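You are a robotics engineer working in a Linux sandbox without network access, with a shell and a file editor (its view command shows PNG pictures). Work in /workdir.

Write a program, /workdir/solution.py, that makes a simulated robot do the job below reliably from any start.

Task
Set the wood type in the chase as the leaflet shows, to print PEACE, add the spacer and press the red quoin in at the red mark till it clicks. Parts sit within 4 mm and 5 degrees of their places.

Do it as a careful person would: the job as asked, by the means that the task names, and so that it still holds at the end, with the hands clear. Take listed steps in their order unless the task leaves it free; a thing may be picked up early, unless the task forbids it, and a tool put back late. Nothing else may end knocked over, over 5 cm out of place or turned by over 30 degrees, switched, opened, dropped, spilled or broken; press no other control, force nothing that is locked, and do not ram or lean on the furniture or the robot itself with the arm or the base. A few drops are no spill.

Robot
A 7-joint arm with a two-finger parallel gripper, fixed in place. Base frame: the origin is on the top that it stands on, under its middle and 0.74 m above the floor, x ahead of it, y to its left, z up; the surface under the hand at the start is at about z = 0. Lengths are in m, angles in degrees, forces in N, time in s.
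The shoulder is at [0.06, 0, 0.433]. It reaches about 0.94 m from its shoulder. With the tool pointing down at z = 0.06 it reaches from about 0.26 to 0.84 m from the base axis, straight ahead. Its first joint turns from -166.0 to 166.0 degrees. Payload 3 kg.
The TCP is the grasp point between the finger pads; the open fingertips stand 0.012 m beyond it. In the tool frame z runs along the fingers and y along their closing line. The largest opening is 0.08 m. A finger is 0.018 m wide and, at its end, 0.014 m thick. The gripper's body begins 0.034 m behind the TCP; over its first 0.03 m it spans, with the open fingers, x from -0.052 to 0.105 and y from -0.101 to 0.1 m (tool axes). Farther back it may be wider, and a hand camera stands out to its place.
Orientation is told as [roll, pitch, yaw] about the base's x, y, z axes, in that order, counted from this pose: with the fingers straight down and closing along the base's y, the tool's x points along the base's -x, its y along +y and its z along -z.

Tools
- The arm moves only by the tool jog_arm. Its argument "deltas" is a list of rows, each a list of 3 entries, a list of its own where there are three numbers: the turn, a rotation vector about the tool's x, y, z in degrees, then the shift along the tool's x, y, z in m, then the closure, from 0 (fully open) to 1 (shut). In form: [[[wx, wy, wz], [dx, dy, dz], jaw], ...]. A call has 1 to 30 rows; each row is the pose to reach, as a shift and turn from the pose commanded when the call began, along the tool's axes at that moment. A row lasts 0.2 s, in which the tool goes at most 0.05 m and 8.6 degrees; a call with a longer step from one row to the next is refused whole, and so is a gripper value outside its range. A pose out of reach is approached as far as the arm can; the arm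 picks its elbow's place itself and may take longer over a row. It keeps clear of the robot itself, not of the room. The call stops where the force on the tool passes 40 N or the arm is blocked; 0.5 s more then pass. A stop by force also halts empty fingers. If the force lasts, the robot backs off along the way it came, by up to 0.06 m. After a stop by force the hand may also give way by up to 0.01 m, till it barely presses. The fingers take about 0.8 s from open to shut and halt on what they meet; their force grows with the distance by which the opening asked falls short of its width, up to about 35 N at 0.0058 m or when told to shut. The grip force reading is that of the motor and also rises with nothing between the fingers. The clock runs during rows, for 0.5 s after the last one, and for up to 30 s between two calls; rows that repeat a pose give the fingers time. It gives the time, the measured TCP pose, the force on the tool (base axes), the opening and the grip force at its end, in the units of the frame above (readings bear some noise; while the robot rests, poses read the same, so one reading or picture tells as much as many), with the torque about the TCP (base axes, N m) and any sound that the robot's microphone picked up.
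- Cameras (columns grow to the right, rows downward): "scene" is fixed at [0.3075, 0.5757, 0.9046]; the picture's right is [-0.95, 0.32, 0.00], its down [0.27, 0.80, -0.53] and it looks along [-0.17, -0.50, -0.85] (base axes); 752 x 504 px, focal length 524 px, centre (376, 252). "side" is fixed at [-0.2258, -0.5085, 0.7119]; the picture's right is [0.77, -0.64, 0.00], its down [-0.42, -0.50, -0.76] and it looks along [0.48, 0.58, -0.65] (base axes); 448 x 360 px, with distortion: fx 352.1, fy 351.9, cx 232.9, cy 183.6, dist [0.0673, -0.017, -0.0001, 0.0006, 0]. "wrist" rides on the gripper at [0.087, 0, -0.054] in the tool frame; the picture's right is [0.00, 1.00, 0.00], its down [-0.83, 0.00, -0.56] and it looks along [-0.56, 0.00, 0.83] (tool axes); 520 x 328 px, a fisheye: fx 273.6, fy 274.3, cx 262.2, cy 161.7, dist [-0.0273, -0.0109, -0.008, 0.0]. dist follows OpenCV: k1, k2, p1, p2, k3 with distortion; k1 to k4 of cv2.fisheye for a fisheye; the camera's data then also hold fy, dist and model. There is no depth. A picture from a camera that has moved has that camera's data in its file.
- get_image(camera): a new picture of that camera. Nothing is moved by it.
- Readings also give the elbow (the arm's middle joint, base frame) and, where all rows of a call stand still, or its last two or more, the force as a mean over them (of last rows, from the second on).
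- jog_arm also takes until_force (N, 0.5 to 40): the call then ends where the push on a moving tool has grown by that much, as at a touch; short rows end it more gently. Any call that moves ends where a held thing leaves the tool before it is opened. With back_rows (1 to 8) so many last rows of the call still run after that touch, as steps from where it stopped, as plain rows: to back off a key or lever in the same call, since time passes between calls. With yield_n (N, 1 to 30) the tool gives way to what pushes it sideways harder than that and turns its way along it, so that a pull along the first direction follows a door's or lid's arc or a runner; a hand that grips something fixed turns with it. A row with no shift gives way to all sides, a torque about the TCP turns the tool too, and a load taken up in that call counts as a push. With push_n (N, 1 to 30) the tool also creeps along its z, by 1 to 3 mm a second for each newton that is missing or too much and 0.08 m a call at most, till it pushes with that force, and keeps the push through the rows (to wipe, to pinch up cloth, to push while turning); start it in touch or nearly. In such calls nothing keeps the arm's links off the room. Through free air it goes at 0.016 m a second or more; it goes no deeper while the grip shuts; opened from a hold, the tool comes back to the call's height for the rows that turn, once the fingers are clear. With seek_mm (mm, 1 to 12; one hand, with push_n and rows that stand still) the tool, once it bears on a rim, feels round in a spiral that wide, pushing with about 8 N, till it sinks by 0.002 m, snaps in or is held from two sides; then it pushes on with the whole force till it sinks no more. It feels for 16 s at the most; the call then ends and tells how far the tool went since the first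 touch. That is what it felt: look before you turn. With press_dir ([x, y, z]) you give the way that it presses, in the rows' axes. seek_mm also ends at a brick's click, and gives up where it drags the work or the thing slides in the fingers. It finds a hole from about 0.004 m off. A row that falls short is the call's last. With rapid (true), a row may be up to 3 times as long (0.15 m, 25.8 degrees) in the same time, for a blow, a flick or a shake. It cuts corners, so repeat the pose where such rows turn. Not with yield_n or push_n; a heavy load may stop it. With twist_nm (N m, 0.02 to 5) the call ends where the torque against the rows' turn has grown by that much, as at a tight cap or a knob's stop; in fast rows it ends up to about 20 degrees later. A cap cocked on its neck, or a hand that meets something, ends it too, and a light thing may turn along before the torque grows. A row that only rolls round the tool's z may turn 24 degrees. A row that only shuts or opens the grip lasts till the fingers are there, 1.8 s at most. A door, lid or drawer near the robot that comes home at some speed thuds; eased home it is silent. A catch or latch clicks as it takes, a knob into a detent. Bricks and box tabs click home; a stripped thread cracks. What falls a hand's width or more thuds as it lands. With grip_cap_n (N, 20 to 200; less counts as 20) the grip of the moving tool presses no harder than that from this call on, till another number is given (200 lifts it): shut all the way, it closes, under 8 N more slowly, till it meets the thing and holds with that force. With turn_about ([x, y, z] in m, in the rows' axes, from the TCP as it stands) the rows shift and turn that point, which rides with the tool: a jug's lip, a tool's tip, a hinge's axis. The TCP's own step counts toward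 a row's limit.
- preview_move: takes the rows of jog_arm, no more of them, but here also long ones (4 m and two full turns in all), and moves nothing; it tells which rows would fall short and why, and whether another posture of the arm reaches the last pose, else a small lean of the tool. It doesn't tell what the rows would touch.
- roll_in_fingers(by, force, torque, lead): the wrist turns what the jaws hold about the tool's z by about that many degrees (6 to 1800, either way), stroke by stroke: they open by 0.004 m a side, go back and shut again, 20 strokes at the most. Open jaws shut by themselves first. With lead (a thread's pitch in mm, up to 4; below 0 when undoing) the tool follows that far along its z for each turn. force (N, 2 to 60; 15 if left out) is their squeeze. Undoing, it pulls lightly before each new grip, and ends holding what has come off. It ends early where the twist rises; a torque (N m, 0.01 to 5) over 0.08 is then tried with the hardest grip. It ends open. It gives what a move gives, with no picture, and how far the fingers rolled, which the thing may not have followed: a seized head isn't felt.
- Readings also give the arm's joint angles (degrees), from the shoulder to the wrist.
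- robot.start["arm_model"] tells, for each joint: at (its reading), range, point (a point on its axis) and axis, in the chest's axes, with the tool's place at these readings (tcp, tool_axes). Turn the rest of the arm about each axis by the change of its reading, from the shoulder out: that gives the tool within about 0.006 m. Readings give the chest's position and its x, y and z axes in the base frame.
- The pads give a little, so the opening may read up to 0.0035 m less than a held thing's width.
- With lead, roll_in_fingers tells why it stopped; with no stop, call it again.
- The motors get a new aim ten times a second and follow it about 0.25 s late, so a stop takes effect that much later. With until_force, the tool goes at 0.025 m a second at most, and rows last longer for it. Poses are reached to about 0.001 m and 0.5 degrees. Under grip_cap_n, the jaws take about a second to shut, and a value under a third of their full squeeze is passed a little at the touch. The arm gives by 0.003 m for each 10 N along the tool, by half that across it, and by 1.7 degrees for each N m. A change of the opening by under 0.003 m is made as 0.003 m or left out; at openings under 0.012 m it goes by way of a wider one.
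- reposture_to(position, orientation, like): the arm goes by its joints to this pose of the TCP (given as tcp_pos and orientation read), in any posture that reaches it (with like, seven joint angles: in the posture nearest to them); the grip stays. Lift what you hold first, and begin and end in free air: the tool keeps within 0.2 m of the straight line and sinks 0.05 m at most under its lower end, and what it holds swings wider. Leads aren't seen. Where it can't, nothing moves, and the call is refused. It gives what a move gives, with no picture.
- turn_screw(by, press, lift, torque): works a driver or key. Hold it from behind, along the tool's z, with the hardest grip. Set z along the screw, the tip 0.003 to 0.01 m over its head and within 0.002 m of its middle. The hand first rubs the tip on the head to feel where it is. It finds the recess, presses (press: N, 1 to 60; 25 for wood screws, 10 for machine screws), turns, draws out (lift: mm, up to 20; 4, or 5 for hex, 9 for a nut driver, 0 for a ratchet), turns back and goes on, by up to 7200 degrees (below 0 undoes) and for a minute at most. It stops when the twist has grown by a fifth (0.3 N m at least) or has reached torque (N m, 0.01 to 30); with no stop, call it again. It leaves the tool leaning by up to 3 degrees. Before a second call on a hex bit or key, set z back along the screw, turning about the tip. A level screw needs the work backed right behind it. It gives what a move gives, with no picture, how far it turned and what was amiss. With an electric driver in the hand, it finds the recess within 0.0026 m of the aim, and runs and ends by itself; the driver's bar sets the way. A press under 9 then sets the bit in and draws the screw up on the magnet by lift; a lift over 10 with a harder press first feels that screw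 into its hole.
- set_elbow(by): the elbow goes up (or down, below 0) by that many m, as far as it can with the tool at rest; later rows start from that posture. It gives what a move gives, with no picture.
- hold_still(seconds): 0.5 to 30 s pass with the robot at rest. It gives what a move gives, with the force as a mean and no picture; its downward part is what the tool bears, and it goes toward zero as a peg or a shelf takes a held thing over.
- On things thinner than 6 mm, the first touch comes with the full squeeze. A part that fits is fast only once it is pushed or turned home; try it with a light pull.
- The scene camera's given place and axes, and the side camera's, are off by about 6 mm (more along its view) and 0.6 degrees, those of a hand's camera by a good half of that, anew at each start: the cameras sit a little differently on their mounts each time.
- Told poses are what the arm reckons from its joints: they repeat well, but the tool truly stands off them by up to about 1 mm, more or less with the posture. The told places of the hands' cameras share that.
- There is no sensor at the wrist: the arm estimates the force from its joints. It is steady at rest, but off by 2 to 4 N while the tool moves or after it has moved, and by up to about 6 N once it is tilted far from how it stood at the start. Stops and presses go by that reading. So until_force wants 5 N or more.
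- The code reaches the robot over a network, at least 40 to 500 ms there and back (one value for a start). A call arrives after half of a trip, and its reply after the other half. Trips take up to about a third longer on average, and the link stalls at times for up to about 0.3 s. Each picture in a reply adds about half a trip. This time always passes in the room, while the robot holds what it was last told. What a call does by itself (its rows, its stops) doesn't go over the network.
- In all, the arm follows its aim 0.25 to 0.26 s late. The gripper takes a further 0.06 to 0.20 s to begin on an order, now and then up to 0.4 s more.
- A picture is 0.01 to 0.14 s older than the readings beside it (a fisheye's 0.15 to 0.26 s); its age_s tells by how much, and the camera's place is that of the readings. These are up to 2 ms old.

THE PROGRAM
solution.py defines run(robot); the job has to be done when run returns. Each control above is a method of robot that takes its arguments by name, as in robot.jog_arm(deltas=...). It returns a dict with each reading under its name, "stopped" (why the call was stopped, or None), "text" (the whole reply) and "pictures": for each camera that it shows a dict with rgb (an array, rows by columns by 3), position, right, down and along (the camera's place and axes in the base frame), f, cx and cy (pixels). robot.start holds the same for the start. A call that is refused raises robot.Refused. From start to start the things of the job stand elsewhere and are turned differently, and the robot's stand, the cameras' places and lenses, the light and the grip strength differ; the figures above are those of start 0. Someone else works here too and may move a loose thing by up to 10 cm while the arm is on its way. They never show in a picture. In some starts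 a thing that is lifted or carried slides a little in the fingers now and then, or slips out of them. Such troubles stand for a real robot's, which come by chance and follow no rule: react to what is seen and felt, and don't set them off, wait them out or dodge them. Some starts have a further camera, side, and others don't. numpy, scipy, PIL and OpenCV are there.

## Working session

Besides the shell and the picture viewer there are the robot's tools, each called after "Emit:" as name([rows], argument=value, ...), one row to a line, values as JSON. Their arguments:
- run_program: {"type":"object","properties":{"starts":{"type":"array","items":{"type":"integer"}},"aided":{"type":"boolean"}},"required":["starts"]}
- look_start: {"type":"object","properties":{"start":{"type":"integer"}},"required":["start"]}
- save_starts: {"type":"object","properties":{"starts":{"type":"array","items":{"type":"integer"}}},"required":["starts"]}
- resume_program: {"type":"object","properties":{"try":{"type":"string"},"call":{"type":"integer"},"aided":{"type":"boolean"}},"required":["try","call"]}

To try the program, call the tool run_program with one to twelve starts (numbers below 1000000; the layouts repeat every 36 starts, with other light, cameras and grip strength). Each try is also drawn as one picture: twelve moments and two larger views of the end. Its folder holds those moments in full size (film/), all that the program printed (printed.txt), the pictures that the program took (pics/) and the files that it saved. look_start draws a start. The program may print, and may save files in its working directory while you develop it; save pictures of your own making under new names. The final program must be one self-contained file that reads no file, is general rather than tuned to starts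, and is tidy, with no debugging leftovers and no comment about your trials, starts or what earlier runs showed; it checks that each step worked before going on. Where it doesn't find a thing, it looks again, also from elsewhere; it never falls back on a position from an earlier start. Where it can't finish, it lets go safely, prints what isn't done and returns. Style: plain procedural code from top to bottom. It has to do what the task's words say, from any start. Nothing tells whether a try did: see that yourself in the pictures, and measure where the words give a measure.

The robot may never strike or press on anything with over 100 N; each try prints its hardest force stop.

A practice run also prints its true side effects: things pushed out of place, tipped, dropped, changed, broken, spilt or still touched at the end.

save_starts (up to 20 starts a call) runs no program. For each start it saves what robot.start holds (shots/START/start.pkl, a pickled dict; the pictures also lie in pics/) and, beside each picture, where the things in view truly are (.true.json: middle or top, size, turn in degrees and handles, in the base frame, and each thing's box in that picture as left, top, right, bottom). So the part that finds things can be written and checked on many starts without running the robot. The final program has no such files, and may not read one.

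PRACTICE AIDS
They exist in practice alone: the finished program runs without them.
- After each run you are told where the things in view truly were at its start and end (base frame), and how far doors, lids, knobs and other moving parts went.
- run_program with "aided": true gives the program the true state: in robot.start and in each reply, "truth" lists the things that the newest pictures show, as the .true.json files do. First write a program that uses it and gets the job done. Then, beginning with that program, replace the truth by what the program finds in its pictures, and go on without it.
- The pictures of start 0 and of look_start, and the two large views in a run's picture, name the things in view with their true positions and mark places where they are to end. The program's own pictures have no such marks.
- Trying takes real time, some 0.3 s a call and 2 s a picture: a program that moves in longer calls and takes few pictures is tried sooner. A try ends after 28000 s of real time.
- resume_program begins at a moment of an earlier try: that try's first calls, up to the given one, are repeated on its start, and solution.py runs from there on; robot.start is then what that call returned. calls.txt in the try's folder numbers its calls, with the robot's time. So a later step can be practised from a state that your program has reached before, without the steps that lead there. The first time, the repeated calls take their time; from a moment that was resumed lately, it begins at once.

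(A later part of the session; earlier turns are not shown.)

```bash
cd /workdir && cat src/a_model.py src/b_arm.py
```

```text
"""Set PEACE in wood type in the chase, add the spacer and lock the line with the quoin.

Lengths are in metres and angles in degrees. A pose is a 4x4 matrix in the base frame, and most
geometric functions take stacks of poses. A solid is a rounded box: (pose, half sizes, radius).
"""
from types import SimpleNamespace

import cv2
import numpy as np
from scipy.optimize import linear_sum_assignment
from scipy.sparse import csr_matrix
from scipy.spatial.transform import Rotation

MM = 0.001
X, Y, Z = np.eye(3)

# ---------------------------------------------------------------- the things of the job
# A part's frame lies in its middle, with z toward the printing face and y toward the letter's top.
LINE = ["fir", "P", "E", "A", "C", "E", "star", "spacer", "quoin"]  # as on the leaflet, toward the red mark
SPARES = ["N", "R"]
WIDTH = dict(fir=32, P=28, E=26, A=34, C=30, star=36, N=38, R=32, spacer=19, quoin=16)
SIZE = {kind: np.array([width, 42, dict(spacer=19, quoin=21).get(kind, 23)]) * MM for kind, width in WIDTH.items()}
COLOURED = [kind for kind in WIDTH if kind != "spacer"]
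RELIEF = 2 * MM
FIR_HALF = [(0, 18.5), (6.6, 6.9), (3.8, 6.9), (10.2, -3.4), (6.1, -3.4), (13.6, -14.4), (2.8, -14.4), (2.8, -18.3)]
C_HALF = [(1.9, 0), (1.5, 6.6), (0.6, 9.3), (-1.1, 10.2), (-2.8, 9.8), (-3.9, 7.8), (-3.9, 3.6), (-13.2, 3.6),
          (-13.2, 14.7), (-8.4, 17.3), (-1.9, 18.3), (4.1, 17.1), (9.1, 13.1), (12.1, 7.2), (13.2, 0)]
GLYPHS = {  # outline and holes of the raised face in mm, mirrored as type is
    "fir": [FIR_HALF + [(-x, y) for x, y in FIR_HALF[:0:-1]]],
    "star": [[((16.6, 7.6)[i % 2] * np.sin(i * np.pi / 5), (16.6, 7.6)[i % 2] * np.cos(i * np.pi / 5) - 1)
              for i in range(10)]],
    "C": [C_HALF + [(x, -y) for x, y in C_HALF[-2:0:-1]]],
    "P": [[(12.2, 18.2), (12.2, 10.6), (10.2, 10.6), (10.2, -10.6), (12.2, -10.6), (12.2, -18.2), (-2.7, -18.2),
           (-2.7, -10.6), (0.6, -10.6), (0.6, -3.7), (-4.3, -3.5), (-8.7, -1.6), (-11.2, 1.9), (-12.2, 7.3),
           (-11.2, 12.8), (-8.7, 16.3), (-4.3, 18.1)],
          [(0.6, 10.6), (0.6, 3.1), (-1.8, 3.8), (-2.7, 6.9), (-1.8, 10)]],
    "E": [[(11.2, 18.2), (11.2, 10.6), (9.3, 10.6), (9.3, -10.6), (11.2, -10.6), (11.2, -18.2), (-11.2, -18.2),
           (-11.2, -3.2), (-3.8, -3.2), (-3.8, -10.4), (0, -10.4), (0, -2.6), (-2.4, -2.6), (-2.4, 3), (0, 3),
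           (0, 10.4), (-3.8, 10.4), (-3.8, 4), (-11.2, 4), (-11.2, 18.2)]],
    "A": [[(-7.2, 18.2), (6.9, 18.2), (13.4, -10.6), (15.2, -10.6), (15.2, -18.2), (1.9, -18.2), (1.9, -10.6),
           (3.9, -10.6), (3.5, -6.9), (-1.9, -6.9), (-2.3, -10.6), (0.1, -10.6), (0.1, -18.2), (-15.2, -18.2),
           (-15.2, -10.6), (-13.5, -10.6)],
          [(0.8, 7), (2.4, -2), (-0.9, -2)]],
    "N": [[(-17.2, 18.2), (-4.9, 18.2), (-4.9, 10.6), (-6.8, 10.6), (-6.8, 0.3), (3.4, 18.2), (17.2, 18.2),
           (17.2, 10.6), (15.2, 10.6), (15.2, -10.6), (17.2, -10.6), (17.2, -18.2), (4.6, -18.2), (4.6, -10.6),
           (6.4, -10.6), (6.4, 1.9), (-4.8, -18.2), (-15.3, -18.2), (-15.3, 10.6), (-17.2, 10.6)]],
    "R": [[(14.2, 18.2), (14.2, 10.6), (12.2, 10.6), (12.2, -10.6), (14.2, -10.6), (14.2, -18.2), (-1, -18.2),
           (-1, -10.6), (1.6, -10.6), (1.6, -3.2), (-1.4, -4.1), (-2.8, -6.7), (-2.8, -18.2), (-14.2, -18.2),
           (-14.2, -10.6), (-12.7, -10.6), (-12, -4.8), (-9.2, -1.2), (-11.9, 2), (-12.8, 7.7), (-11.7, 13.3),
           (-8.6, 16.7), (-3.6, 18.1)],
          [(1.6, 10.6), (1.6, 2.9), (-1.4, 3.6), (-2.5, 6.8), (-1.4, 10)]],
}

# The board's and the chase's frames lie on the table under their middles; the red mark is toward -x.
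BOARD_HALF, BOARD_TOP = np.array([0.36, 0.13]), 0.009
CHASE_ON_BOARD = np.array([0, -0.045, 0])
PLATE_HALF, FLOOR = np.array([0.147, 0.046]), 0.013
RAILS_HALF, RAIL_TOP = np.array([0.13875, 0.0353]), 0.023
CHANNEL_HALF = np.array([0.12485, 0.02165])
LEAFLET_HALF, LEAFLET_LEAN = np.array([0.21, 0.149]), 27

# ---------------------------------------------------------------- the robot
SHOULDER = np.array([0.06, 0, 0.433])
LINKS = [(0, 0, 0), (0, 0, -90), (0, 0.316, 90), (0.0825, 0, 90), (-0.0825, 0.384, -90), (0, 0, 90), (0.088, 0, 90)]
JOINT_SIGN, JOINT_ZERO = np.array([1, 1, 1, -1, 1, -1, 1]), np.array([0, 0, 0, 0, 0, 180, 45])
JOINT_RANGE = np.array([[-164, -99, -164, 6, -164, -33, -209], [164, 99, 164, 174, 164, 179, 119]])
TOOL_LENGTH, TOOL_TURN = 0.207, 135
OPEN, FINGERTIP, FINGER_WIDTH = 0.08, 0.012, 0.018
ARM_SOLIDS = [  # link (7 is the tool), middle, half sizes and radius in mm; the radii hold a margin
    (3, (0, 0, 0), (0, 0, 55), 75), (4, (0, 0, -260), (0, 0, 50), 70), (4, (0, 80, -130), (0, 0, 70), 40),
    (4, (0, 30, 0), (0, 45, 0), 58), (5, (88, 15, 0), (0, 25, 0), 54), (7, (0, 0, -160), (0, 0, 20), 52),
    (7, (0, 0, -80), (16, 96, 40), 10), (7, (0, 0, -122), (27, 60, 27), 10), (7, (92, 0, -64), (12, 11, 13), 8),
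    (7, (55, 0, -82), (33, 10, 10), 8), (7, (-41, 0, -65), (8, 17, 22), 7)]
FINGER_SOLIDS = [(14, -4, 12), (20, -14, -4), (26, -34, -14)]  # thickness, and from where to where along z, in mm
STAND_SOLIDS = [  # pedestal plate, its column, pole, foot, trunk and shoulder
    ((-18, 42, 87), (173, 173, 13), 0), ((-18, 42, 35), (60, 60, 35), 60), ((-163, 170, 600), (0, 0, 500), 45),
    ((20, 0, 110), (40, 22, 10), 97), ((60, 0, 300), (0, 0, 130), 90), ((60, 0, 433), (0, 0, 0), 125)]


class Unfinished(Exception):
    """The job cannot go on."""


# ---------------------------------------------------------------- geometry
def pose_of(rotation=np.eye(3), position=np.zeros(3)):
    pose = np.zeros(np.broadcast_shapes(np.shape(rotation)[:-2], np.shape(position)[:-1]) + (4, 4))
    pose[..., :3, :3], pose[..., :3, 3], pose[..., 3, 3] = rotation, position, 1
    return pose


def shift(x=0.0, y=0.0, z=0.0):
    return pose_of(position=np.stack(np.broadcast_arrays(x, y, z), -1))


def turn(axis, angle):
    cross = np.cross(np.eye(3), np.asarray(axis, float)[..., None, :])
    angle = np.radians(angle)[..., None, None]
    return pose_of(np.eye(3) + np.sin(angle) * cross + (1 - np.cos(angle)) * cross @ cross)


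def flat(x, y, yaw):
    return shift(x, y) @ turn(Z, yaw)


def nudge(step):
    """The pose for a shift (m) and a rotation vector (radians), given as six numbers."""
    return pose_of(Rotation.from_rotvec(step[3:]).as_matrix(), step[:3])


def invert(pose):
    back = np.swapaxes(pose[..., :3, :3], -1, -2)
    return pose_of(back, -(back @ pose[..., :3, 3:])[..., 0])


def spot(pose):
    return pose[..., :3, 3]


def carry_points(pose, points):
    return points @ np.swapaxes(pose[..., :3, :3], -1, -2) + pose[..., None, :3, 3]


def yaw_of(pose):
    return np.degrees(np.arctan2(pose[..., 1, 0], pose[..., 0, 0]))


def angle_between(a, b):
    trace = (a[..., :3, :3] * b[..., :3, :3]).sum((-1, -2))
    return np.degrees(np.arccos(np.clip((trace - 1) / 2, -1, 1)))


def length(vectors):
    return np.sqrt((vectors * vectors).sum(-1))


def unit(vectors):
    return vectors / (length(vectors)[..., None] + 1e-12)


def grid(*axes):
    """All combinations of the given values, as one flat array for each axis."""
    return [values.ravel() for values in np.meshgrid(*axes, indexing="ij")]


def corners_of(half):
    return np.stack(grid([-1, 1], [-1, 1], [-1, 1]), -1) * half


def gaps(poses, halves, radii, solids):
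    """For each row of moving solids (poses: rows x solids x 4 x 4), a lower bound of the gap to the fixed ones."""
    fixed, fixed_half, fixed_radius = (np.array(column) for column in zip(*solids))
    halves = np.broadcast_to(halves, poses.shape[:2] + (3,))
    local = carry_points(invert(fixed), spot(poses).reshape(-1, 3)).reshape((len(fixed),) + poses.shape[:2] + (3,))
    rounding = fixed_radius[:, None, None] + radii
    gap = length(np.maximum(np.abs(local) - fixed_half[:, None, None], 0)) - length(halves) - rounding
    f, row, m = np.nonzero(gap < 0.03)
    own = np.swapaxes(poses[row, m, :3, :3], 1, 2) @ fixed[f, :3, :3]
    crossed = np.cross(np.eye(3)[:, None], own[:, None]).reshape(-1, 9, 3)
    axes = unit(np.concatenate([np.broadcast_to(np.eye(3), own.shape), own, crossed + 1e-9], 1))
    apart = (np.abs(axes @ local[f, row, m][..., None]) - np.abs(axes) @ fixed_half[f][..., None]
             - np.abs(axes @ np.swapaxes(own, 1, 2)) @ halves[row, m][..., None])[..., 0]
    gap[f, row, m] = np.maximum(gap[f, row, m], apart.max(1, initial=-1) - rounding[f, 0, m])
    return gap.min((0, 2))


def hidden(eyes, points, solids):
    """Whether one of the solids stands between each eye and each point."""
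    blocked = np.zeros((len(eyes), len(points)), bool)
    for pose, half, radius in solids:
        start, end = carry_points(invert(pose), eyes)[:, None], carry_points(invert(pose), points)
        faces = (np.array([-1, 1])[:, None, None, None] * (half + radius) - start) / (end - start + 1e-12)
        blocked |= np.maximum(faces.min(0).max(-1), 0) < np.minimum(faces.max(0).min(-1), 1)
    return blocked


# ---------------------------------------------------------------- kinematics and clearance
def link_poses(joints):
    """The poses of the seven links and of the tool."""
    angles, pose, poses = joints * JOINT_SIGN + JOINT_ZERO, pose_of(position=SHOULDER), []
    for i, (offset, rise, twist) in enumerate(LINKS):
        pose = pose @ (shift(offset) @ turn(X, twist) @ shift(z=rise)) @ turn(Z, angles[..., i])
        poses.append(pose)
    return np.stack(poses + [pose @ shift(z=TOOL_LENGTH) @ turn(Z, TOOL_TURN)], -3)


def joints_for(tool, swivel):
    """Joint angles for a tool pose, NaN out of reach. Swivel turns the wrist out of the arm's plane."""
    flange = tool @ turn(Z, -TOOL_TURN) @ shift(z=-TOOL_LENGTH)
    inward = spot(invert(flange) @ pose_of(position=SHOULDER))
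    q7 = swivel - np.degrees(np.arctan2(-inward[..., 1], -inward[..., 0]))
    wrist = flange @ turn(Z, -q7) @ turn(X, -90) @ shift(-LINKS[6][0])
    inward = spot(invert(wrist) @ pose_of(position=SHOULDER))
    upper, fore, knee = LINKS[2][1], LINKS[4][1], LINKS[3][0]
    a, b = np.hypot(upper, knee), np.hypot(fore, knee)
    with np.errstate(invalid="ignore"):
        q4 = np.arccos((a * a + b * b - length(inward) ** 2) / (2 * a * b))
        q4 -= np.pi + np.arctan2(knee, upper) + np.arctan2(knee, fore)
        across = knee - knee * np.cos(q4) - upper * np.sin(q4)
        along = knee * np.sin(q4) - upper * np.cos(q4) - fore
        q5 = np.arcsin(inward[..., 2] / across)
    q6 = np.arctan2(along, across * np.cos(q5)) - np.arctan2(inward[..., 1], inward[..., 0])
    q4, q5, q6 = np.degrees([q4, q5, q6])
    arm = wrist @ turn(Z, -q6) @ turn(X, -90) @ turn(Z, -q5) @ turn(X, 90) @ turn(Z, -q4) @ turn(X, -90)
    back = np.where(arm[..., 2, 0] > 0, -1, 1)
    q1 = np.degrees(np.arctan2(back * arm[..., 1, 2], back * arm[..., 0, 2]))
    q2 = np.degrees(np.arccos(np.clip(arm[..., 2, 2], -1, 1))) * back
    q3 = np.degrees(np.arctan2(back * arm[..., 2, 1], -back * arm[..., 2, 0]))
    return (np.stack([q1, q2, q3, q4, q5, q6 % 360, (q7 + 180) % 360 - 180], -1) - JOINT_ZERO) * JOINT_SIGN


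def postures(ways):
    """For each way (a row of tool poses), the easiest joint angles along it and their strain, inf if none."""
    swivels = np.array([0, -8, 8, -18, 18, -30, 30, -45, 45])
    joints = joints_for(ways[:, None], swivels[:, None])
    room = np.minimum(joints - JOINT_RANGE[0], JOINT_RANGE[1] - joints).min((-1, -2))
    room = np.minimum(room, joints[..., 3].min(-1) - 30)
    leap = np.abs(np.diff(joints, axis=2)).max((-1, -2), initial=0)
    strain = (np.abs(joints[..., 2]).max(-1) / 70) ** 2 + np.abs(swivels) / 60 + np.exp(-np.abs(room) / 5)
    strain = np.where((room > 1.5) & (leap < 35), strain, np.inf)
    best = strain.argmin(1)
    return joints[np.arange(len(ways)), best], strain.min(1)


def solid(frame, middle, half, radius=0.0):
    return frame @ shift(*middle), np.array(half, float), radius


def stand_solids():
    return [solid(np.eye(4), np.array(middle) * MM, np.array(half) * MM, radius * MM)
            for middle, half, radius in STAND_SOLIDS]


def room_solids(job):
    """What stands tall: the robot's stand, the fixed cameras and, once they are found, the leaflet and walls."""
    solids = stand_solids() + [solid(np.eye(4), eye, (0, 0, 0), 0.06) for eye in job.fixed_eyes]
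    if job.board is not None:
        solids += [solid(job.board, (0, 0.9, 1), (2, 0.5, 1)), solid(job.board, (-1.08, 0, 1), (0.5, 2, 1))]
        solids += [solid(job.leaflet, (0, 0, -0.04), (*LEAFLET_HALF, 0.04), job.leaflet_doubt)]
    return solids


def part_solids(job, but=None):
    return [(part.pose, SIZE[part.kind] / 2, 0.0) for part in job.parts if part is not but and part is not job.held]


def all_solids(job, but=None):
    """The room, table, board and chase, and the parts that lie about, except one."""
    solids = room_solids(job) + [solid(np.eye(4), (0, 0, -0.5), (3, 3, 0.5))]
    if job.board is not None:
        solids += [solid(job.board, (0, 0, 0), (*BOARD_HALF, BOARD_TOP)),
                   solid(job.chase, (0, 0, 0), (*(PLATE_HALF + 0.008), FLOOR + MM)),
                   solid(job.chase, (0, 0, 0), (*RAILS_HALF, RAIL_TOP))]
    return solids + part_solids(job, but)


def clearance(joints, opening, solids, load=None):
    """The gap between the solids and the arm, with its fingers at an opening and a load (pose in tool, half sizes)."""
    frames = link_poses(joints.reshape(-1, 7))
    links, middles, halves, radii = (np.array(column) for column in zip(*ARM_SOLIDS))
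    gap = gaps(frames[:, links] @ pose_of(position=middles * MM), halves * MM, radii * MM, solids)
    thick, low, high = np.tile(FINGER_SOLIDS, (2, 1)).T * MM
    aside = (np.broadcast_to(opening, joints.shape[:-1]).reshape(-1, 1) + thick) / 2 * np.repeat([-1, 1], 3)
    halves = np.c_[np.full(6, FINGER_WIDTH), thick, high - low] / 2
    gap = np.minimum(gap, gaps(frames[:, 7:] @ shift(0, aside, (low + high) / 2), halves, np.zeros(6), solids))
    if load is not None:
        gap = np.minimum(gap, gaps(frames[:, 7:] @ load[0], load[1], np.zeros(1), solids))
    return gap.reshape(joints.shape[:-1])


def check_ways(ways, opening, solids):
    """Joint angles, strain and least gap for each way; the gap is -1 where the arm cannot go."""
    joints, strain = postures(ways)
    gap, openings = np.full(len(ways), -1.0), np.broadcast_to(opening, len(ways))[:, None]
    able = np.nonzero(np.isfinite(strain))[0]
    for start in range(0, len(able), 300):
        rows = able[start:start + 300]
        gap[rows] = clearance(joints[rows], openings[rows], solids).min(1)
    return joints, strain, gap


# ---------------------------------------------------------------- moving
DOWN = turn(Y, 180)


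def tool_pose(job):
    """The measured pose of the tool."""
    rotation = Rotation.from_euler("xyz", job.reply["orientation"], degrees=True).as_matrix()
    return pose_of(rotation, job.reply["tcp_pos"]) @ DOWN


def joint_angles(job):
    return np.array(job.reply["joint angles"], float)


def take_reply(job, reply):
    job.reply = reply
    job.clicked = job.clicked or "snap" in str(reply.get("heard"))
    return reply.get("stopped")


def jog(job, goal, step=0.02, **options):
    """Move the tool straight to a pose. Returns why it stopped early, or None."""
    move = invert(tool_pose(job)) @ goal
    swing = Rotation.from_matrix(move[:3, :3]).as_rotvec(degrees=True)
    count = int(np.clip(np.ceil(max(length(spot(move)) / step, length(swing) / 5)), 1, 29))
    shares = [(i + 1) / count for i in range(count)] + [1]
    rows = [[(swing * share).tolist(), (spot(move) * share).tolist(), 1 - job.opening / OPEN] for share in shares]
    return take_reply(job, job.robot.jog_arm(deltas=rows, **options))


def settle_at(job, goal, tolerance=0.4 * MM):
    """Move through free air to a pose, and correct what the servos leave over."""
    for _ in range(3):
        if jog(job, goal):
            return False
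        if length(spot(tool_pose(job)) - spot(goal)) < tolerance and angle_between(tool_pose(job), goal) < 0.4:
            break
    return length(spot(tool_pose(job)) - spot(goal)) < 2 * MM and angle_between(tool_pose(job), goal) < 1.5


def set_jaws(job, opening):
    job.opening = float(np.clip(opening, 0, OPEN))
    take_reply(job, job.robot.jog_arm(deltas=[[[0, 0, 0], [0, 0, 0], 1 - job.opening / OPEN]] * 3))
    return job.reply["gripper_width"]


def joint_line(start, end):
    return np.linspace(start, end, 2 + int(np.abs(end - start).max() / 3))


def find_route(job, goal):
    """Joint-space corners of a clear way to the goal: a shortest path through a roadmap that is checked lazily."""
    solids, start, opening = all_solids(job), joint_angles(job), job.reply["gripper_width"]
    load = None if job.held is None else (invert(job.grip), SIZE[job.held.kind] / 2)
    ends = link_poses(np.array([start, goal]))[:, 7]
    raised = (shift(z=np.array([0.04, 0.08, 0.16]))[:, None] @ ends).reshape(-1, 4, 4)
    between = link_poses(np.linspace(start, goal, 5)[1:-1])[:, 7]
    between = (shift(z=np.array([0.03, 0.07, 0.14]))[:, None] @ between).reshape(-1, 4, 4)
    bearing, reach, height, yaw = grid(np.arange(-100, 101, 25), [0.36, 0.48], [0.16, 0.3], [-120, -40, 40, 120])
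    around = pose_of(position=SHOULDER * X) @ turn(Z, bearing) @ shift(reach, 0, height) @ turn(Z, yaw) @ DOWN
    joints, strain = postures(np.concatenate([raised, between, around])[:, None])
    nodes = np.concatenate([[start, goal], joints[np.isfinite(strain), 0]])
    room = clearance(nodes, opening, solids, load)
    keep = (room > 0.015) | (np.arange(len(nodes)) < 2)
    nodes, room = nodes[keep], room[keep]
    cost = length((nodes[:, None] - nodes) * [1, 1.5, 1, 1, 0.5, 0.5, 0.25]) + 15
    checked = set()
    for _ in range(150):
        best, came = cost[0].copy(), np.zeros(len(nodes), int)
        for _ in range(5):
            through = best[:, None] + cost
            came = np.where(through.min(0) < best, through.argmin(0), came)
            best = np.minimum(best, through.min(0))
        if not np.isfinite(best[1]):
            break
        route = [1]
        while route[0]:
            route.insert(0, came[route[0]])
        for a, b in set(zip(route, route[1:])) - checked:
            line = joint_line(nodes[a], nodes[b])
            from_ends = np.minimum(np.arange(len(line)), np.arange(len(line))[::-1])
            wanted = np.minimum(min(room[a], room[b]) - MM + from_ends * 1.5 * MM, 0.015)
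            if (clearance(line, opening, solids, load) < wanted).any():
                cost[a, b] = np.inf
                break
            checked.add((a, b))
        else:
            return nodes[route]
    return None


def change_posture(job, joints):
    """Move by the joints. Close to its own body the robot refuses that, so the same way is jogged. Returns any stop."""
    tool = link_poses(joints)[7]
    angles = Rotation.from_matrix((tool @ DOWN)[:3, :3]).as_euler("xyz", degrees=True)
    try:
        return take_reply(job, job.robot.reposture_to(position=spot(tool).tolist(), orientation=angles.tolist(),
                                                      like=joints.tolist()))
    except job.robot.Refused:
        return any(jog(job, pose, until_force=15) for pose in link_poses(joint_line(joint_angles(job), joints))[1:, 7])


def travel(job, goal):
    """Go to a posture by a clear way, in short legs. Returns whether the arm got there."""
    route = find_route(job, goal)
    if route is None:
        return False
    for start, end in zip(route, route[1:]):
        legs = int(np.ceil((np.abs(end - start) / [35, 30, 35, 35, 50, 50, 100]).max()))
        for joints in np.linspace(start, end, legs + 1)[1:]:
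            if change_posture(job, joints) or length(spot(tool_pose(job)) - spot(link_poses(joints)[7])) > 0.01:
                return False
    return True
```

```bash
cd /workdir && cat src/c_camera.py src/d_parts.py
```

```text
# ---------------------------------------------------------------- pictures
def project(lens, points):
    """Pixels of points that are given in the camera's frame."""
    x, y, z = points[..., 0], points[..., 1], points[..., 2]
    k = lens.get("dist", np.zeros(5))
    if lens.get("model") == "fisheye":
        radius = np.hypot(x, y) + 1e-9
        angle = np.minimum(np.arctan2(radius, z), 1.3)
        square = angle * angle
        scale = angle * (1 + square * (k[0] + square * (k[1] + square * (k[2] + square * k[3])))) / radius
    else:
        z = np.maximum(z, 0.01)
        square = np.minimum((x * x + y * y) / (z * z), 2)
        scale = (1 + square * (k[0] + square * (k[1] + square * k[4]))) / z
    return np.stack([lens["cx"] + lens["f"] * x * scale, lens["cy"] + lens.get("fy", lens["f"]) * y * scale], -1)


def pixels(view, points):
    return project(view.lens, (points - spot(view.pose)) @ view.pose[:3, :3])


def sample(image, at):
    """The image's values at pixel positions (..., 2); zero outside."""
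    count = at.size // 2
    rows = np.zeros((count // 256 + 1, 256, 2), np.float32)
    rows.reshape(-1, 2)[:count] = at.reshape(-1, 2)
    values = cv2.remap(image, rows, None, cv2.INTER_LINEAR).reshape((-1,) + image.shape[2:])
    return values[:count].reshape(at.shape[:-1] + image.shape[2:])


def paint(image, at, value):
    cv2.fillPoly(image, [np.round(at * 16).astype(np.int32)], value, shift=4)


def paint_solid(image, view, pose, half, value):
    corners = carry_points(pose, corners_of(half))
    at = pixels(view, np.concatenate([corners, ((corners[:, None] + corners) / 2).reshape(-1, 3)]))
    paint(image, cv2.convexHull(at.astype(np.float32))[:, 0], value)


def camera_pose(picture):
    axes = np.stack([picture["right"], picture["down"], picture["along"]], 1)
    return pose_of(Rotation.from_matrix(axes).as_matrix(), picture["position"])


def make_view(job, camera, picture):
    """A picture as log colours, with its camera's pose and a mask of the pixels that show the scene."""
    view = SimpleNamespace(lens=picture, told=camera_pose(picture), tool=tool_pose(job), cues=None)
    view.pose = view.told @ nudge(job.mount) if camera == "wrist" else view.told
    view.colour = np.log(cv2.GaussianBlur(picture["rgb"].astype(np.float32), (0, 0), 0.6) + 12)
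    view.valid = np.zeros(picture["rgb"].shape[:2], np.float32)
    view.valid[3:-3, 3:-3] = 1
    if camera == "wrist":
        rows, columns = np.indices(view.valid.shape)
        view.valid *= np.hypot(columns - picture["cx"], rows - picture["cy"]) < 0.92 * picture["f"]
        for y in np.arange(-0.1, 0.11, 0.04):
            paint_solid(view.valid, view, view.tool @ shift(0.015, y, -0.04), np.array([0.005, 0.02, 0.007]), 0)
        for side, (thick, low, high) in [(side, finger) for side in (-1, 1) for finger in FINGER_SOLIDS]:
            middle = shift(0, side * (job.reply["gripper_width"] + thick * MM) / 2, (low + high) * MM / 2)
            paint_solid(view.valid, view, view.tool @ middle, np.array([23, thick + 4, high - low + 3]) * MM / 2, 0)
    return view


def take_view(job, camera="wrist"):
    take_reply(job, job.robot.hold_still(seconds=0.5))
    return make_view(job, camera, job.robot.get_image(camera=camera)["pictures"][camera])


def seen_by(view, points, solids=()):
    """Whether each point shows in the view."""
    shown = sample(view.valid, pixels(view, points)) > 0.99
    return shown & ~hidden(spot(view.pose)[None], points.reshape(-1, 3), solids).reshape(shown.shape)


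# ---------------------------------------------------------------- fitting models to edges
# A model is a stack of edge samples. Each holds a point, the edge's direction, the direction toward its lighter
# side (zero if unknown) and two normals that both have to face the camera for the edge to show.
def edge(start, end, lighter, normals, spacing):
    count = max(1, int(round(length(end - start) / spacing)))
    points = start + (end - start) * ((np.arange(count) + 0.5) / count)[:, None]
    return np.array([[point, unit(end - start), lighter, *normals] for point in points])


def relief_edges(outline, low, high, spacing, lighter_outside=1, hole=False):
    """The visible border of a raised shape: the foot of the walls that face the camera, the top of the others."""
    outline = np.c_[outline, np.zeros(len(outline))]
    following = np.roll(outline, -1, 0)
    sense = np.sign(np.cross(outline, following)[:, 2].sum()) * (-1 if hole else 1)
    edges = []
    for start, end in zip(outline, following):
        out = sense * unit(np.cross(end - start, Z))
        edges += [edge(start + low * Z, end + low * Z, out * lighter_outside, (out, Z), spacing),
                  edge(start + high * Z, end + high * Z, out * lighter_outside, (-out, Z), spacing)]
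    return np.concatenate(edges)


def rectangle(half):
    return np.array([(-1, -1), (1, -1), (1, 1), (-1, 1)]) * half


CHASE_EDGES = np.concatenate([relief_edges(rectangle(RAILS_HALF), FLOOR, RAIL_TOP, 5 * MM),
                              relief_edges(rectangle(CHANNEL_HALF), FLOOR, RAIL_TOP - 1.5 * MM, 5 * MM, hole=True)])
BOARD_EDGES = np.concatenate([relief_edges(rectangle(BOARD_HALF), 0, BOARD_TOP, 15 * MM, lighter_outside=0),
                              CHASE_EDGES + np.outer([1, 0, 0, 0, 0], CHASE_ON_BOARD)])


def edges_in_view(view, model, pose, solids=()):
    """The model's samples that show, with their pixels and their normals in the picture (toward the lighter side)."""
    sight = unit(spot(invert(pose) @ view.pose) - model[:, 0])
    model = model[((model[:, 3:] * sight[:, None]).sum(-1) > [0, 0.05]).all(1)]
    points = carry_points(pose, model[:, 0])
    at, ahead, aside = (pixels(view, carry_points(pose, model[:, 0] + step * 1e-4))
                        for step in (0, model[:, 1], model[:, 2]))
    normals = unit(ahead - at)[:, ::-1] * [1, -1]
    normals *= np.where(((aside - at) * normals).sum(1) < 0, -1, 1)[:, None]
    shown = seen_by(view, points + unit(spot(view.pose) - points) * 2 * MM, solids)
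    return model[shown], at[shown], normals[shown]


def match_edges(view, model, pose, reach, solids=()):
    """Search along each sample's normal, up to reach metres away, for the edge in the picture."""
    model, at, normals = edges_in_view(view, model, pose, solids)
    span = max(1.5, reach * view.lens["f"] / length(spot(view.pose) - spot(pose)))
    offsets = np.arange(-np.ceil(span * 2) - 2, np.ceil(span * 2) + 2.1) / 2
    line = at[:, None] + normals[:, None] * offsets[:, None]
    profile = sum(sample(view.colour, line + k * (normals[:, ::-1] * [1, -1])[:, None]) for k in (-1.2, 0, 1.2)) / 3
    change = profile[:, 2:] - profile[:, :-2]
    strength = length(change) * (sample(view.valid, line[:, 1:-1]) > 0.99)
    peaks = (strength[:, 1:-1] >= strength[:, 2:]) & (strength[:, 1:-1] > strength[:, :-2])
    peaks &= (change[:, 1:-1, :2].sum(-1) > 0) | (length(model[:, 2]) == 0)[:, None]
    merit = peaks * np.sqrt(strength[:, 1:-1]) * np.exp(-0.5 * (offsets[2:-2] / span) ** 2)
    best, rows = merit.argmax(1) + 1, np.arange(len(at))
    before, peak, after = (strength[rows, best + k] for k in (-1, 0, 1))
    found = offsets[best + 1] + 0.25 * (after - before) / np.maximum(2 * peak - before - after, 1e-6)
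    good = (merit.max(1) > 0) & (peak > 0.02)
    weights = np.minimum(peak / 0.12, 1)
    return model[good, 0], (at + normals * found[:, None])[good], normals[good], weights[good], span, len(at)


def fit_edges(views, model, pose, doubt, reaches, solids=(), mount=None):
    """Move a model until its edges lie on those of the views.

    doubt holds how far the pose may be off along and about its own axes (m, degrees; zero holds it fast). With
    mount, the wrist camera's mounting error is fitted along. Returns the pose, the mount and the share that fits.
    """
    spread = np.r_[doubt[:3], np.radians(doubt[3:]), [] if mount is None else [4 * MM] * 3 + [0.008] * 3]
    free = np.nonzero(spread)[0]
    values = np.zeros(len(spread))
    if mount is not None:
        values[6:] = mount / spread[6:]

    def misses(values, matches):
        placed = pose @ nudge((values * spread)[:6])
        eyes = [view.pose if mount is None else view.told @ nudge((values * spread)[6:]) for view in views]
        return np.concatenate([((project(view.lens, carry_points(invert(eye) @ placed, match[0])) - match[1])
                                * match[2]).sum(1) for view, eye, match in zip(views, eyes, matches)])

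    for reach in reaches:
        matches = [match_edges(view, model, pose @ nudge((values * spread)[:6]), reach, solids) for view in views]
        trust = np.concatenate([match[3] for match in matches])
        scale = np.concatenate([np.full(len(match[3]), match[4] / 3) for match in matches])
        miss = misses(values, matches)
        slopes = np.stack([misses(values + 1e-3 * np.eye(len(values))[i], matches) - miss for i in free], 1) / 1e-3
        step = np.zeros(len(free))
        for _ in range(4):
            weighted = slopes.T * trust / (scale ** 2 + (miss + slopes @ step) ** 2) / 4
            step = -np.linalg.solve(weighted @ slopes + np.eye(len(free)), weighted @ miss + values[free])
        values[free] += step
        for view in views if mount is not None else []:
            view.pose = view.told @ nudge((values * spread)[6:])
    share = (np.abs(miss + slopes @ step) < 1).sum() / max(10, sum(match[5] for match in matches))
    return pose @ nudge((values * spread)[:6]), (values * spread)[6:], share


# ---------------------------------------------------------------- finding the board, the chase and the leaflet
def map_points(frame, half, cell, height):
    columns, rows = np.meshgrid(*(np.arange(-round(size / cell), round(size / cell) + 1) * cell for size in half))
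    return carry_points(frame, np.stack([columns, rows, np.full_like(rows, height)], -1))


def map_slopes(features):
    features = cv2.GaussianBlur(features, (0, 0), 1)
    return np.stack([cv2.Sobel(features, -1, 1, 0), cv2.Sobel(features, -1, 0, 1)], -1) / 8


def search_board(job, views, frame, half, cell, yaws):
    """Correlate the board's warm outline and the chase's dark rails with the views. Returns the pose and its lead."""
    points, evidence, cover = map_points(frame, half, cell, FLOOR), 0, 0.5
    for view in views:
        colour = sample(view.colour, pixels(view, points))
        shown = cv2.erode(seen_by(view, points, room_solids(job)[:1]).astype(np.float32), np.ones((7, 7)))
        slopes = map_slopes(np.dstack([colour[..., 0] - colour[..., 2], colour[..., 1] / 2]))
        evidence = evidence + slopes / (length(slopes) + 0.05)[..., None] * shown[..., None, None]
        cover = cover + shown
    evidence = (evidence / np.sqrt(cover)[..., None, None]).reshape(points.shape[:2] + (4,)).astype(np.float32)
    found = []
    for yaw in yaws:
        extent = np.abs(turn(Z, yaw)[:2, :2]) @ BOARD_HALF + 5 * cell
        on_board = np.abs(map_points(turn(Z, -yaw), extent, cell, 0))[..., :2]
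        on_chase = np.abs(map_points(shift(*-CHASE_ON_BOARD) @ turn(Z, -yaw), extent, cell, 0))[..., :2]
        board, plate, rails, channel = (np.clip((size - where).min(-1) / cell + 0.5, 0, 1) for size, where in
                                        ((BOARD_HALF, on_board), (PLATE_HALF, on_chase), (RAILS_HALF, on_chase),
                                         (CHANNEL_HALF, on_chase)))
        template = map_slopes(np.dstack([board - plate, channel - rails]).astype(np.float32))
        scores = cv2.matchTemplate(evidence, template.reshape(board.shape + (4,)), cv2.TM_CCORR)
        _, score, _, (column, row) = cv2.minMaxLoc(scores)
        x, y = (np.array([column, row]) - (np.array(scores.shape[::-1]) - 1) / 2) * cell
        found.append((score, frame @ flat(x, y, yaw)))
    score, pose = max(found, key=lambda entry: entry[0])
    return pose, score / max([other for other, rival in found if angle_between(pose, rival) > 20], default=score)


# ---------------------------------------------------------------- models of the parts
QUOIN_SECTION = [(8, 10.2), (-8, 10.2), (-8, -4.5), (-5, -10.5), (5, -10.5), (8, -4.5)]  # x and z in mm
QUOIN_STRIP = np.array([1.2, 17]) * MM


def section_of(kind):
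    """The outline of a part's body as seen along its y axis, counter-clockwise in x and z."""
    if kind == "quoin":
        return np.array(QUOIN_SECTION) * MM
    relief = RELIEF if kind in GLYPHS else 0
    return rectangle((SIZE[kind][[0, 2]] - [0, relief]) / 2) - [0, relief / 2]


def part_edges(kind, spacing):
    corners = np.insert(section_of(kind), 1, 0, axis=1)
    following, end = np.roll(corners, -1, 0), SIZE[kind] * Y / 2
    normals = unit(np.cross(Y, following - corners))
    edges = []
    for corner, next_corner, normal, before in zip(corners, following, normals, np.roll(normals, 1, 0)):
        for start, stop, other in ((corner - end, corner + end, before), (corner + end, next_corner + end, Y),
                                   (corner - end, next_corner - end, -Y)):
            pairs = [(-normal, other), (-other, normal)] + [(normal, other)] * bool(normal @ other < 0.7)
            edges += [edge(start, stop, np.zeros(3), pair, spacing) for pair in pairs]
    top = SIZE[kind][2] / 2
    for i, outline in enumerate(GLYPHS.get(kind, [])):
        edges.append(relief_edges(np.array(outline) * MM, top - RELIEF, top, spacing, hole=i > 0))
    if kind == "quoin":
        edges.append(relief_edges(rectangle(QUOIN_STRIP), top, top, spacing, lighter_outside=-1))
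    return np.concatenate(edges)


def part_patches(kind, spacing):
    """Samples of a part's faces: their points, their normals (as long as the area they stand for) and their hues."""
    body = dict(spacer=METAL, quoin=RED).get(kind, WOOD)
    half = np.array([SIZE[kind][0] / 2, SIZE[kind][1] / 2, section_of(kind)[:, 1].max()])
    patches = []
    for axis, side in [(axis, side) for axis in range(3) for side in (-1, 1)]:
        printed = kind in GLYPHS and (axis, side) == (2, 1)
        counts = np.ceil(2 * half / spacing * (2 if printed else 1)).astype(int)
        ticks = [[side] if i == axis else (np.arange(counts[i]) * 2 + 1) / counts[i] - 1 for i in range(3)]
        points = np.stack(grid(*ticks), -1) * half
        normal = side * np.eye(3)[axis] * 4 * half.prod() / half[axis] / len(points)
        for point in points:
            inked = printed and sum(cv2.pointPolygonTest(np.float32(outline), point[:2] / MM, False) > 0
                                    for outline in GLYPHS[kind]) == 1
            hue = dict(fir=GREEN, star=RED).get(kind, INK) if inked else body
            patches.append([*(point + inked * RELIEF * Z), *normal, hue])
    return np.array(patches)


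INK, RED, GREEN, WOOD, METAL = range(2, 7)  # channels of a cue image, after two for the edges' direction
EDGES = {kind: part_edges(kind, 2 * MM) for kind in SIZE}
ROUGH_EDGES = {kind: part_edges(kind, 5 * MM) for kind in SIZE}
PATCHES = {kind: part_patches(kind, 8 * MM) for kind in SIZE}
FACES = [np.eye(4), turn(X, 90), turn(X, -90), turn(Y, 90), turn(Y, -90), turn(Y, 180)]
RESTS = [(kind, shift(z=np.abs(face[2, :3]) @ SIZE[kind] / 2) @ face)
         for kind in SIZE for face in FACES[:2 if kind == "spacer" else 6]]
EDGE_COST, HUE_WEIGHT = 0.25, 0.15 / MM


def ramp(values, low, high):
    return np.clip((values - low) / (high - low), 0, 1)


def cues_of(job, colour, valid, blur):
    """An image of cues: the edges' doubled direction, then how much each pixel speaks for or against each hue."""
    across, down = (cv2.Sobel(colour, -1, *order) / 8 for order in ((1, 0), (0, 1)))
    doubled = np.dstack([(down * down - across * across).sum(-1), -2 * (across * down).sum(-1)])
    slope = np.sqrt(length(doubled)) + 1e-6
    crest = ramp(slope / cv2.dilate(slope, np.ones((3, 3))), 0.5, 0.9)
    edges = unit(doubled) * (crest * ramp(np.log(slope), np.log(0.018), np.log(0.11)))[..., None]
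    edges = cv2.GaussianBlur(edges, (0, 0), blur) * np.hypot(1, 1.5 * blur)
    red, green, blue = np.moveaxis(cv2.GaussianBlur(colour, (0, 0), 0.8) - job.board_colour, -1, 0)
    warm, rosy = (red + green) / 2 - blue, red - 1.5 * green + blue / 2
    reddish, greenish = ramp(rosy, 0.15, 0.35), ramp(-rosy, 0.12, 0.3)
    plain = 1 - reddish - greenish
    wood, grey, dark = plain * ramp(warm, 0.03, 0.17), plain * ramp(-warm, 0.02, 0.15), ramp(-green, 0.1, 0.6)
    metal = 0.5 + 0.1 * grey - 0.5 * np.maximum(1 - plain + wood, grey * ramp(-green, 0.6, 1))
    hues = np.dstack([grey * (0.3 + 0.7 * dark), reddish, greenish, wood, metal]) - 0.5
    return (np.dstack([edges / np.maximum(length(edges), 1)[..., None], hues]) * valid[..., None]).astype(np.float32)


def view_cues(job, view):
    if view.cues is None:
        view.cues = cues_of(job, view.colour, view.valid, 0.7)
    return view.cues


def doubled_direction(vectors):
    x, y = np.moveaxis(unit(vectors), -1, 0)
    return np.stack([x * x - y * y, 2 * x * y], -1)


def agreement(job, views, kind, pose, solids=()):
    """How well the views bear out a part at a pose: as a sum over its edges and faces, and as a share of the best."""
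    total, best, weights = 0, 1e-9, 1e-9
    for view in views:
        eye = spot(invert(pose) @ view.pose)
        model, at, normals = edges_in_view(view, EDGES[kind], pose, solids)
        lengths = 2 * MM * length(np.cross(model[:, 1], unit(eye)))
        support = -(sample(view_cues(job, view), at)[:, :2] * doubled_direction(normals)).sum(1)
        points = carry_points(pose, PATCHES[kind][:, :3])
        areas = np.maximum(PATCHES[kind][:, 3:6] @ unit(eye), 0) * seen_by(view, points, solids) * HUE_WEIGHT
        cues = sample(view_cues(job, view), pixels(view, points))
        hues = cues[np.arange(len(points)), PATCHES[kind][:, 6].astype(int)]
        weight = length(eye) ** -2
        total += weight * (lengths @ (support - EDGE_COST) + areas @ hues)
        best += weight * (lengths.sum() * (1 - EDGE_COST) + areas.sum() * (0.1 if kind == "spacer" else 0.5))
        weights += weight
    return total / weights, total / best


# ---------------------------------------------------------------- finding parts
def lowest(kind, poses):
    return poses[..., 2, 3] - np.abs(poses[..., 2, :3]) @ SIZE[kind] / 2


def beyond_board(job, points):
    """How far points lie outside the board's outline (below 0: inside), along the board's x and y."""
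    return np.abs(carry_points(invert(job.board), points)[..., :2]) - BOARD_HALF


def supports_at(job, point):
    """Frames under a point whose z = 0 plane a part may lie on: board, table, slopes over an edge, the chase."""
    beyond = beyond_board(job, point[None])[0]
    on_chase = (np.abs(carry_points(invert(job.chase), point[None])[0, :2]) - RAILS_HALF).max()
    heights = [BOARD_TOP] * bool(beyond.max() < 0.012 and on_chase > 0) + [0] * bool(beyond.max() > 0)
    heights += [FLOOR, RAIL_TOP] * bool(on_chase < 0.01)
    frames = [shift(*point[:2], height) @ turn(Z, yaw_of(job.board)) for height in heights]
    if -0.012 < beyond.max() < 0.035:
        out = job.board[:3, beyond.argmax()] * np.sign(job.board[:3, beyond.argmax()] @ (point - spot(job.board)))
        rim = shift(*(point - out * beyond.max())[:2], BOARD_TOP) @ turn(Z, np.degrees(np.arctan2(out[1], out[0])))
        frames += [rim @ turn(Y, slope) @ shift(beyond.max() - 0.002) for slope in (15, 25)]
    return frames


def any_supports(job, point):
    """Frames of many heights and slopes, for a part that leans or lies on something else."""
    height, bearing, slope = grid([0.012, 0.022, 0.032], np.arange(0, 360, 45) + yaw_of(job.board), [14, 32])
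    return shift(*point[:2], height) @ turn(Z, bearing) @ turn(Y, slope)


def rest_scores(job, view, support, rests, yaws, steps, cell):
    """One view's rough agreement with each rest (kind and face) at each yaw and each step on a support."""
    level, reach = 0.016, 22
    at = pixels(view, map_points(support, np.full(2, (reach + steps) * cell), cell / 2, level))
    cues = cues_of(job, sample(view.colour, at), sample(view.valid, at) > 0.99, 1.3)[::2, ::2]
    windows = np.lib.stride_tricks.sliding_window_view(cues, (2 * steps + 1,) * 2, (0, 1))
    windows = windows.reshape(-1, (2 * steps + 1) ** 2)
    eye = spot(invert(support) @ view.pose)

    def on_map(points):
        return eye[:2] + (points[..., :2] - eye[:2]) * (eye[2] - level) / (eye[2] - points[..., 2:])

    def cells(points):
        x, y = np.moveaxis(np.clip(np.rint(on_map(points) / cell).astype(int) + reach, 0, 2 * reach), -1, 0)
        return (y * (2 * reach + 1) + x) * cues.shape[2]

    scores = []
    for kind, rest in rests:
        poses, model, patches = turn(Z, yaws) @ rest, ROUGH_EDGES[kind], PATCHES[kind]
        sight = unit(spot(invert(poses) @ pose_of(position=eye)))
        row, index = np.nonzero((sight @ model[:, 3].T > 0) & (sight @ model[:, 4].T > 0.05))
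        points, along = (np.einsum("nij,nj->ni", poses[row, :3, :3], model[index, i]) for i in (0, 1))
        points += spot(rest)
        lengths = 4.5 * MM * length(np.cross(along, unit(eye)))
        direction = doubled_direction(on_map(points + along * 1e-4) - on_map(points)) * lengths[:, None]
        areas = sight @ patches[:, 3:6].T * HUE_WEIGHT
        facing = np.nonzero(areas > 0)
        hue_cells = cells(carry_points(poses, patches[:, :3])[facing]) + patches[facing[1], 6].astype(int)
        entries = np.r_[direction[:, 0], direction[:, 1], areas[facing]].astype(np.float32)
        places = np.r_[row, row, facing[0]], np.r_[cells(points), cells(points) + 1, hue_cells]
        templates = csr_matrix((entries, places), (len(yaws), len(windows)))
        scores.append(templates @ windows - EDGE_COST * np.bincount(row, lengths, len(yaws))[:, None])
    return np.array(scores)


def refine_part(views, kind, pose, axes, doubt, solids=()):
    """Fit a rough pose to the edges. The doubt (mm, degrees) is along and about the axes of another pose."""
    frame = pose_of(axes[:3, :3], spot(pose))
    model = EDGES[kind] @ (invert(frame) @ pose)[:3, :3].T
    doubt = np.multiply(doubt, [MM, MM, MM, 1, 1, 1])
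    return fit_edges(views, model, frame, doubt, np.array([3, 2, 1.2, 1]) * MM, solids)[0] @ invert(frame) @ pose


def plausible(job, kind, poses, support):
    """Whether parts at these poses could lie still on the support."""
    beyond = beyond_board(job, spot(poses)).max(-1)
    if support[2, 2] < 0.999:
        return (np.abs(lowest(kind, poses)) < 4 * MM) & (beyond > -2 * MM)
    return beyond > 6 * MM if support[2, 3] < MM else beyond < 4 * MM


def rough_guesses(job, views, point, kinds, anyhow=False):
    """Scores, kinds, poses and supports for a part near a point, best first."""
    rests, steps, cell = [rest for rest in RESTS if rest[0] in kinds], 7, 2 * MM
    yaws = np.arange(0, 180 if kinds == ["spacer"] else 360, 10)
    y, x = grid(*[np.arange(-steps, steps + 1) * cell] * 2)
    weights = unit(np.array([1 / length(spot(view.pose) - point) for view in views])) ** 2
    rough = []
    for support in (any_supports if anyhow else supports_at)(job, point):
        scores = sum(weight * rest_scores(job, view, support, rests, yaws, steps, cell)
                     for view, weight in zip(views, weights))
        for (kind, rest), score in zip(rests, scores):
            for _ in range(2):
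                row, column = np.divmod(np.argsort(-score.ravel())[:60], len(x))
                poses = support @ flat(x[column], y[column], yaws[row]) @ rest
                for i in np.nonzero(plausible(job, kind, poses, support) | anyhow)[0][:1]:
                    rough.append((score[row[i], column[i]], kind, poses[i], support))
                score[np.abs((yaws - yaws[row[0]] + 180) % 360 - 180) < 45] = -1
    return sorted(rough, key=lambda entry: -entry[0])


def guesses_at(job, views, point, kinds, solids, anyhow=False):
    """The likeliest kinds and poses of a part near a point, fitted to the views."""
    rough, guesses = rough_guesses(job, views, point, kinds, anyhow), []
    for score, kind, pose, support in rough[:12]:
        if score > 0.6 * rough[0][0]:
            doubt = [4, 4, 0, 0, 0, 8] if support[2, 2] > 0.999 else [4, 4, 2, 3, 8, 8]
            for _ in range(1 + anyhow):
                pose = refine_part(views, kind, pose, support, [4, 4, 4, 8, 8, 8] if anyhow else doubt, solids)
            score, quality = agreement(job, views, kind, pose, solids)
            guesses.append(SimpleNamespace(kind=kind, pose=pose, score=score, quality=quality))
    return guesses
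```

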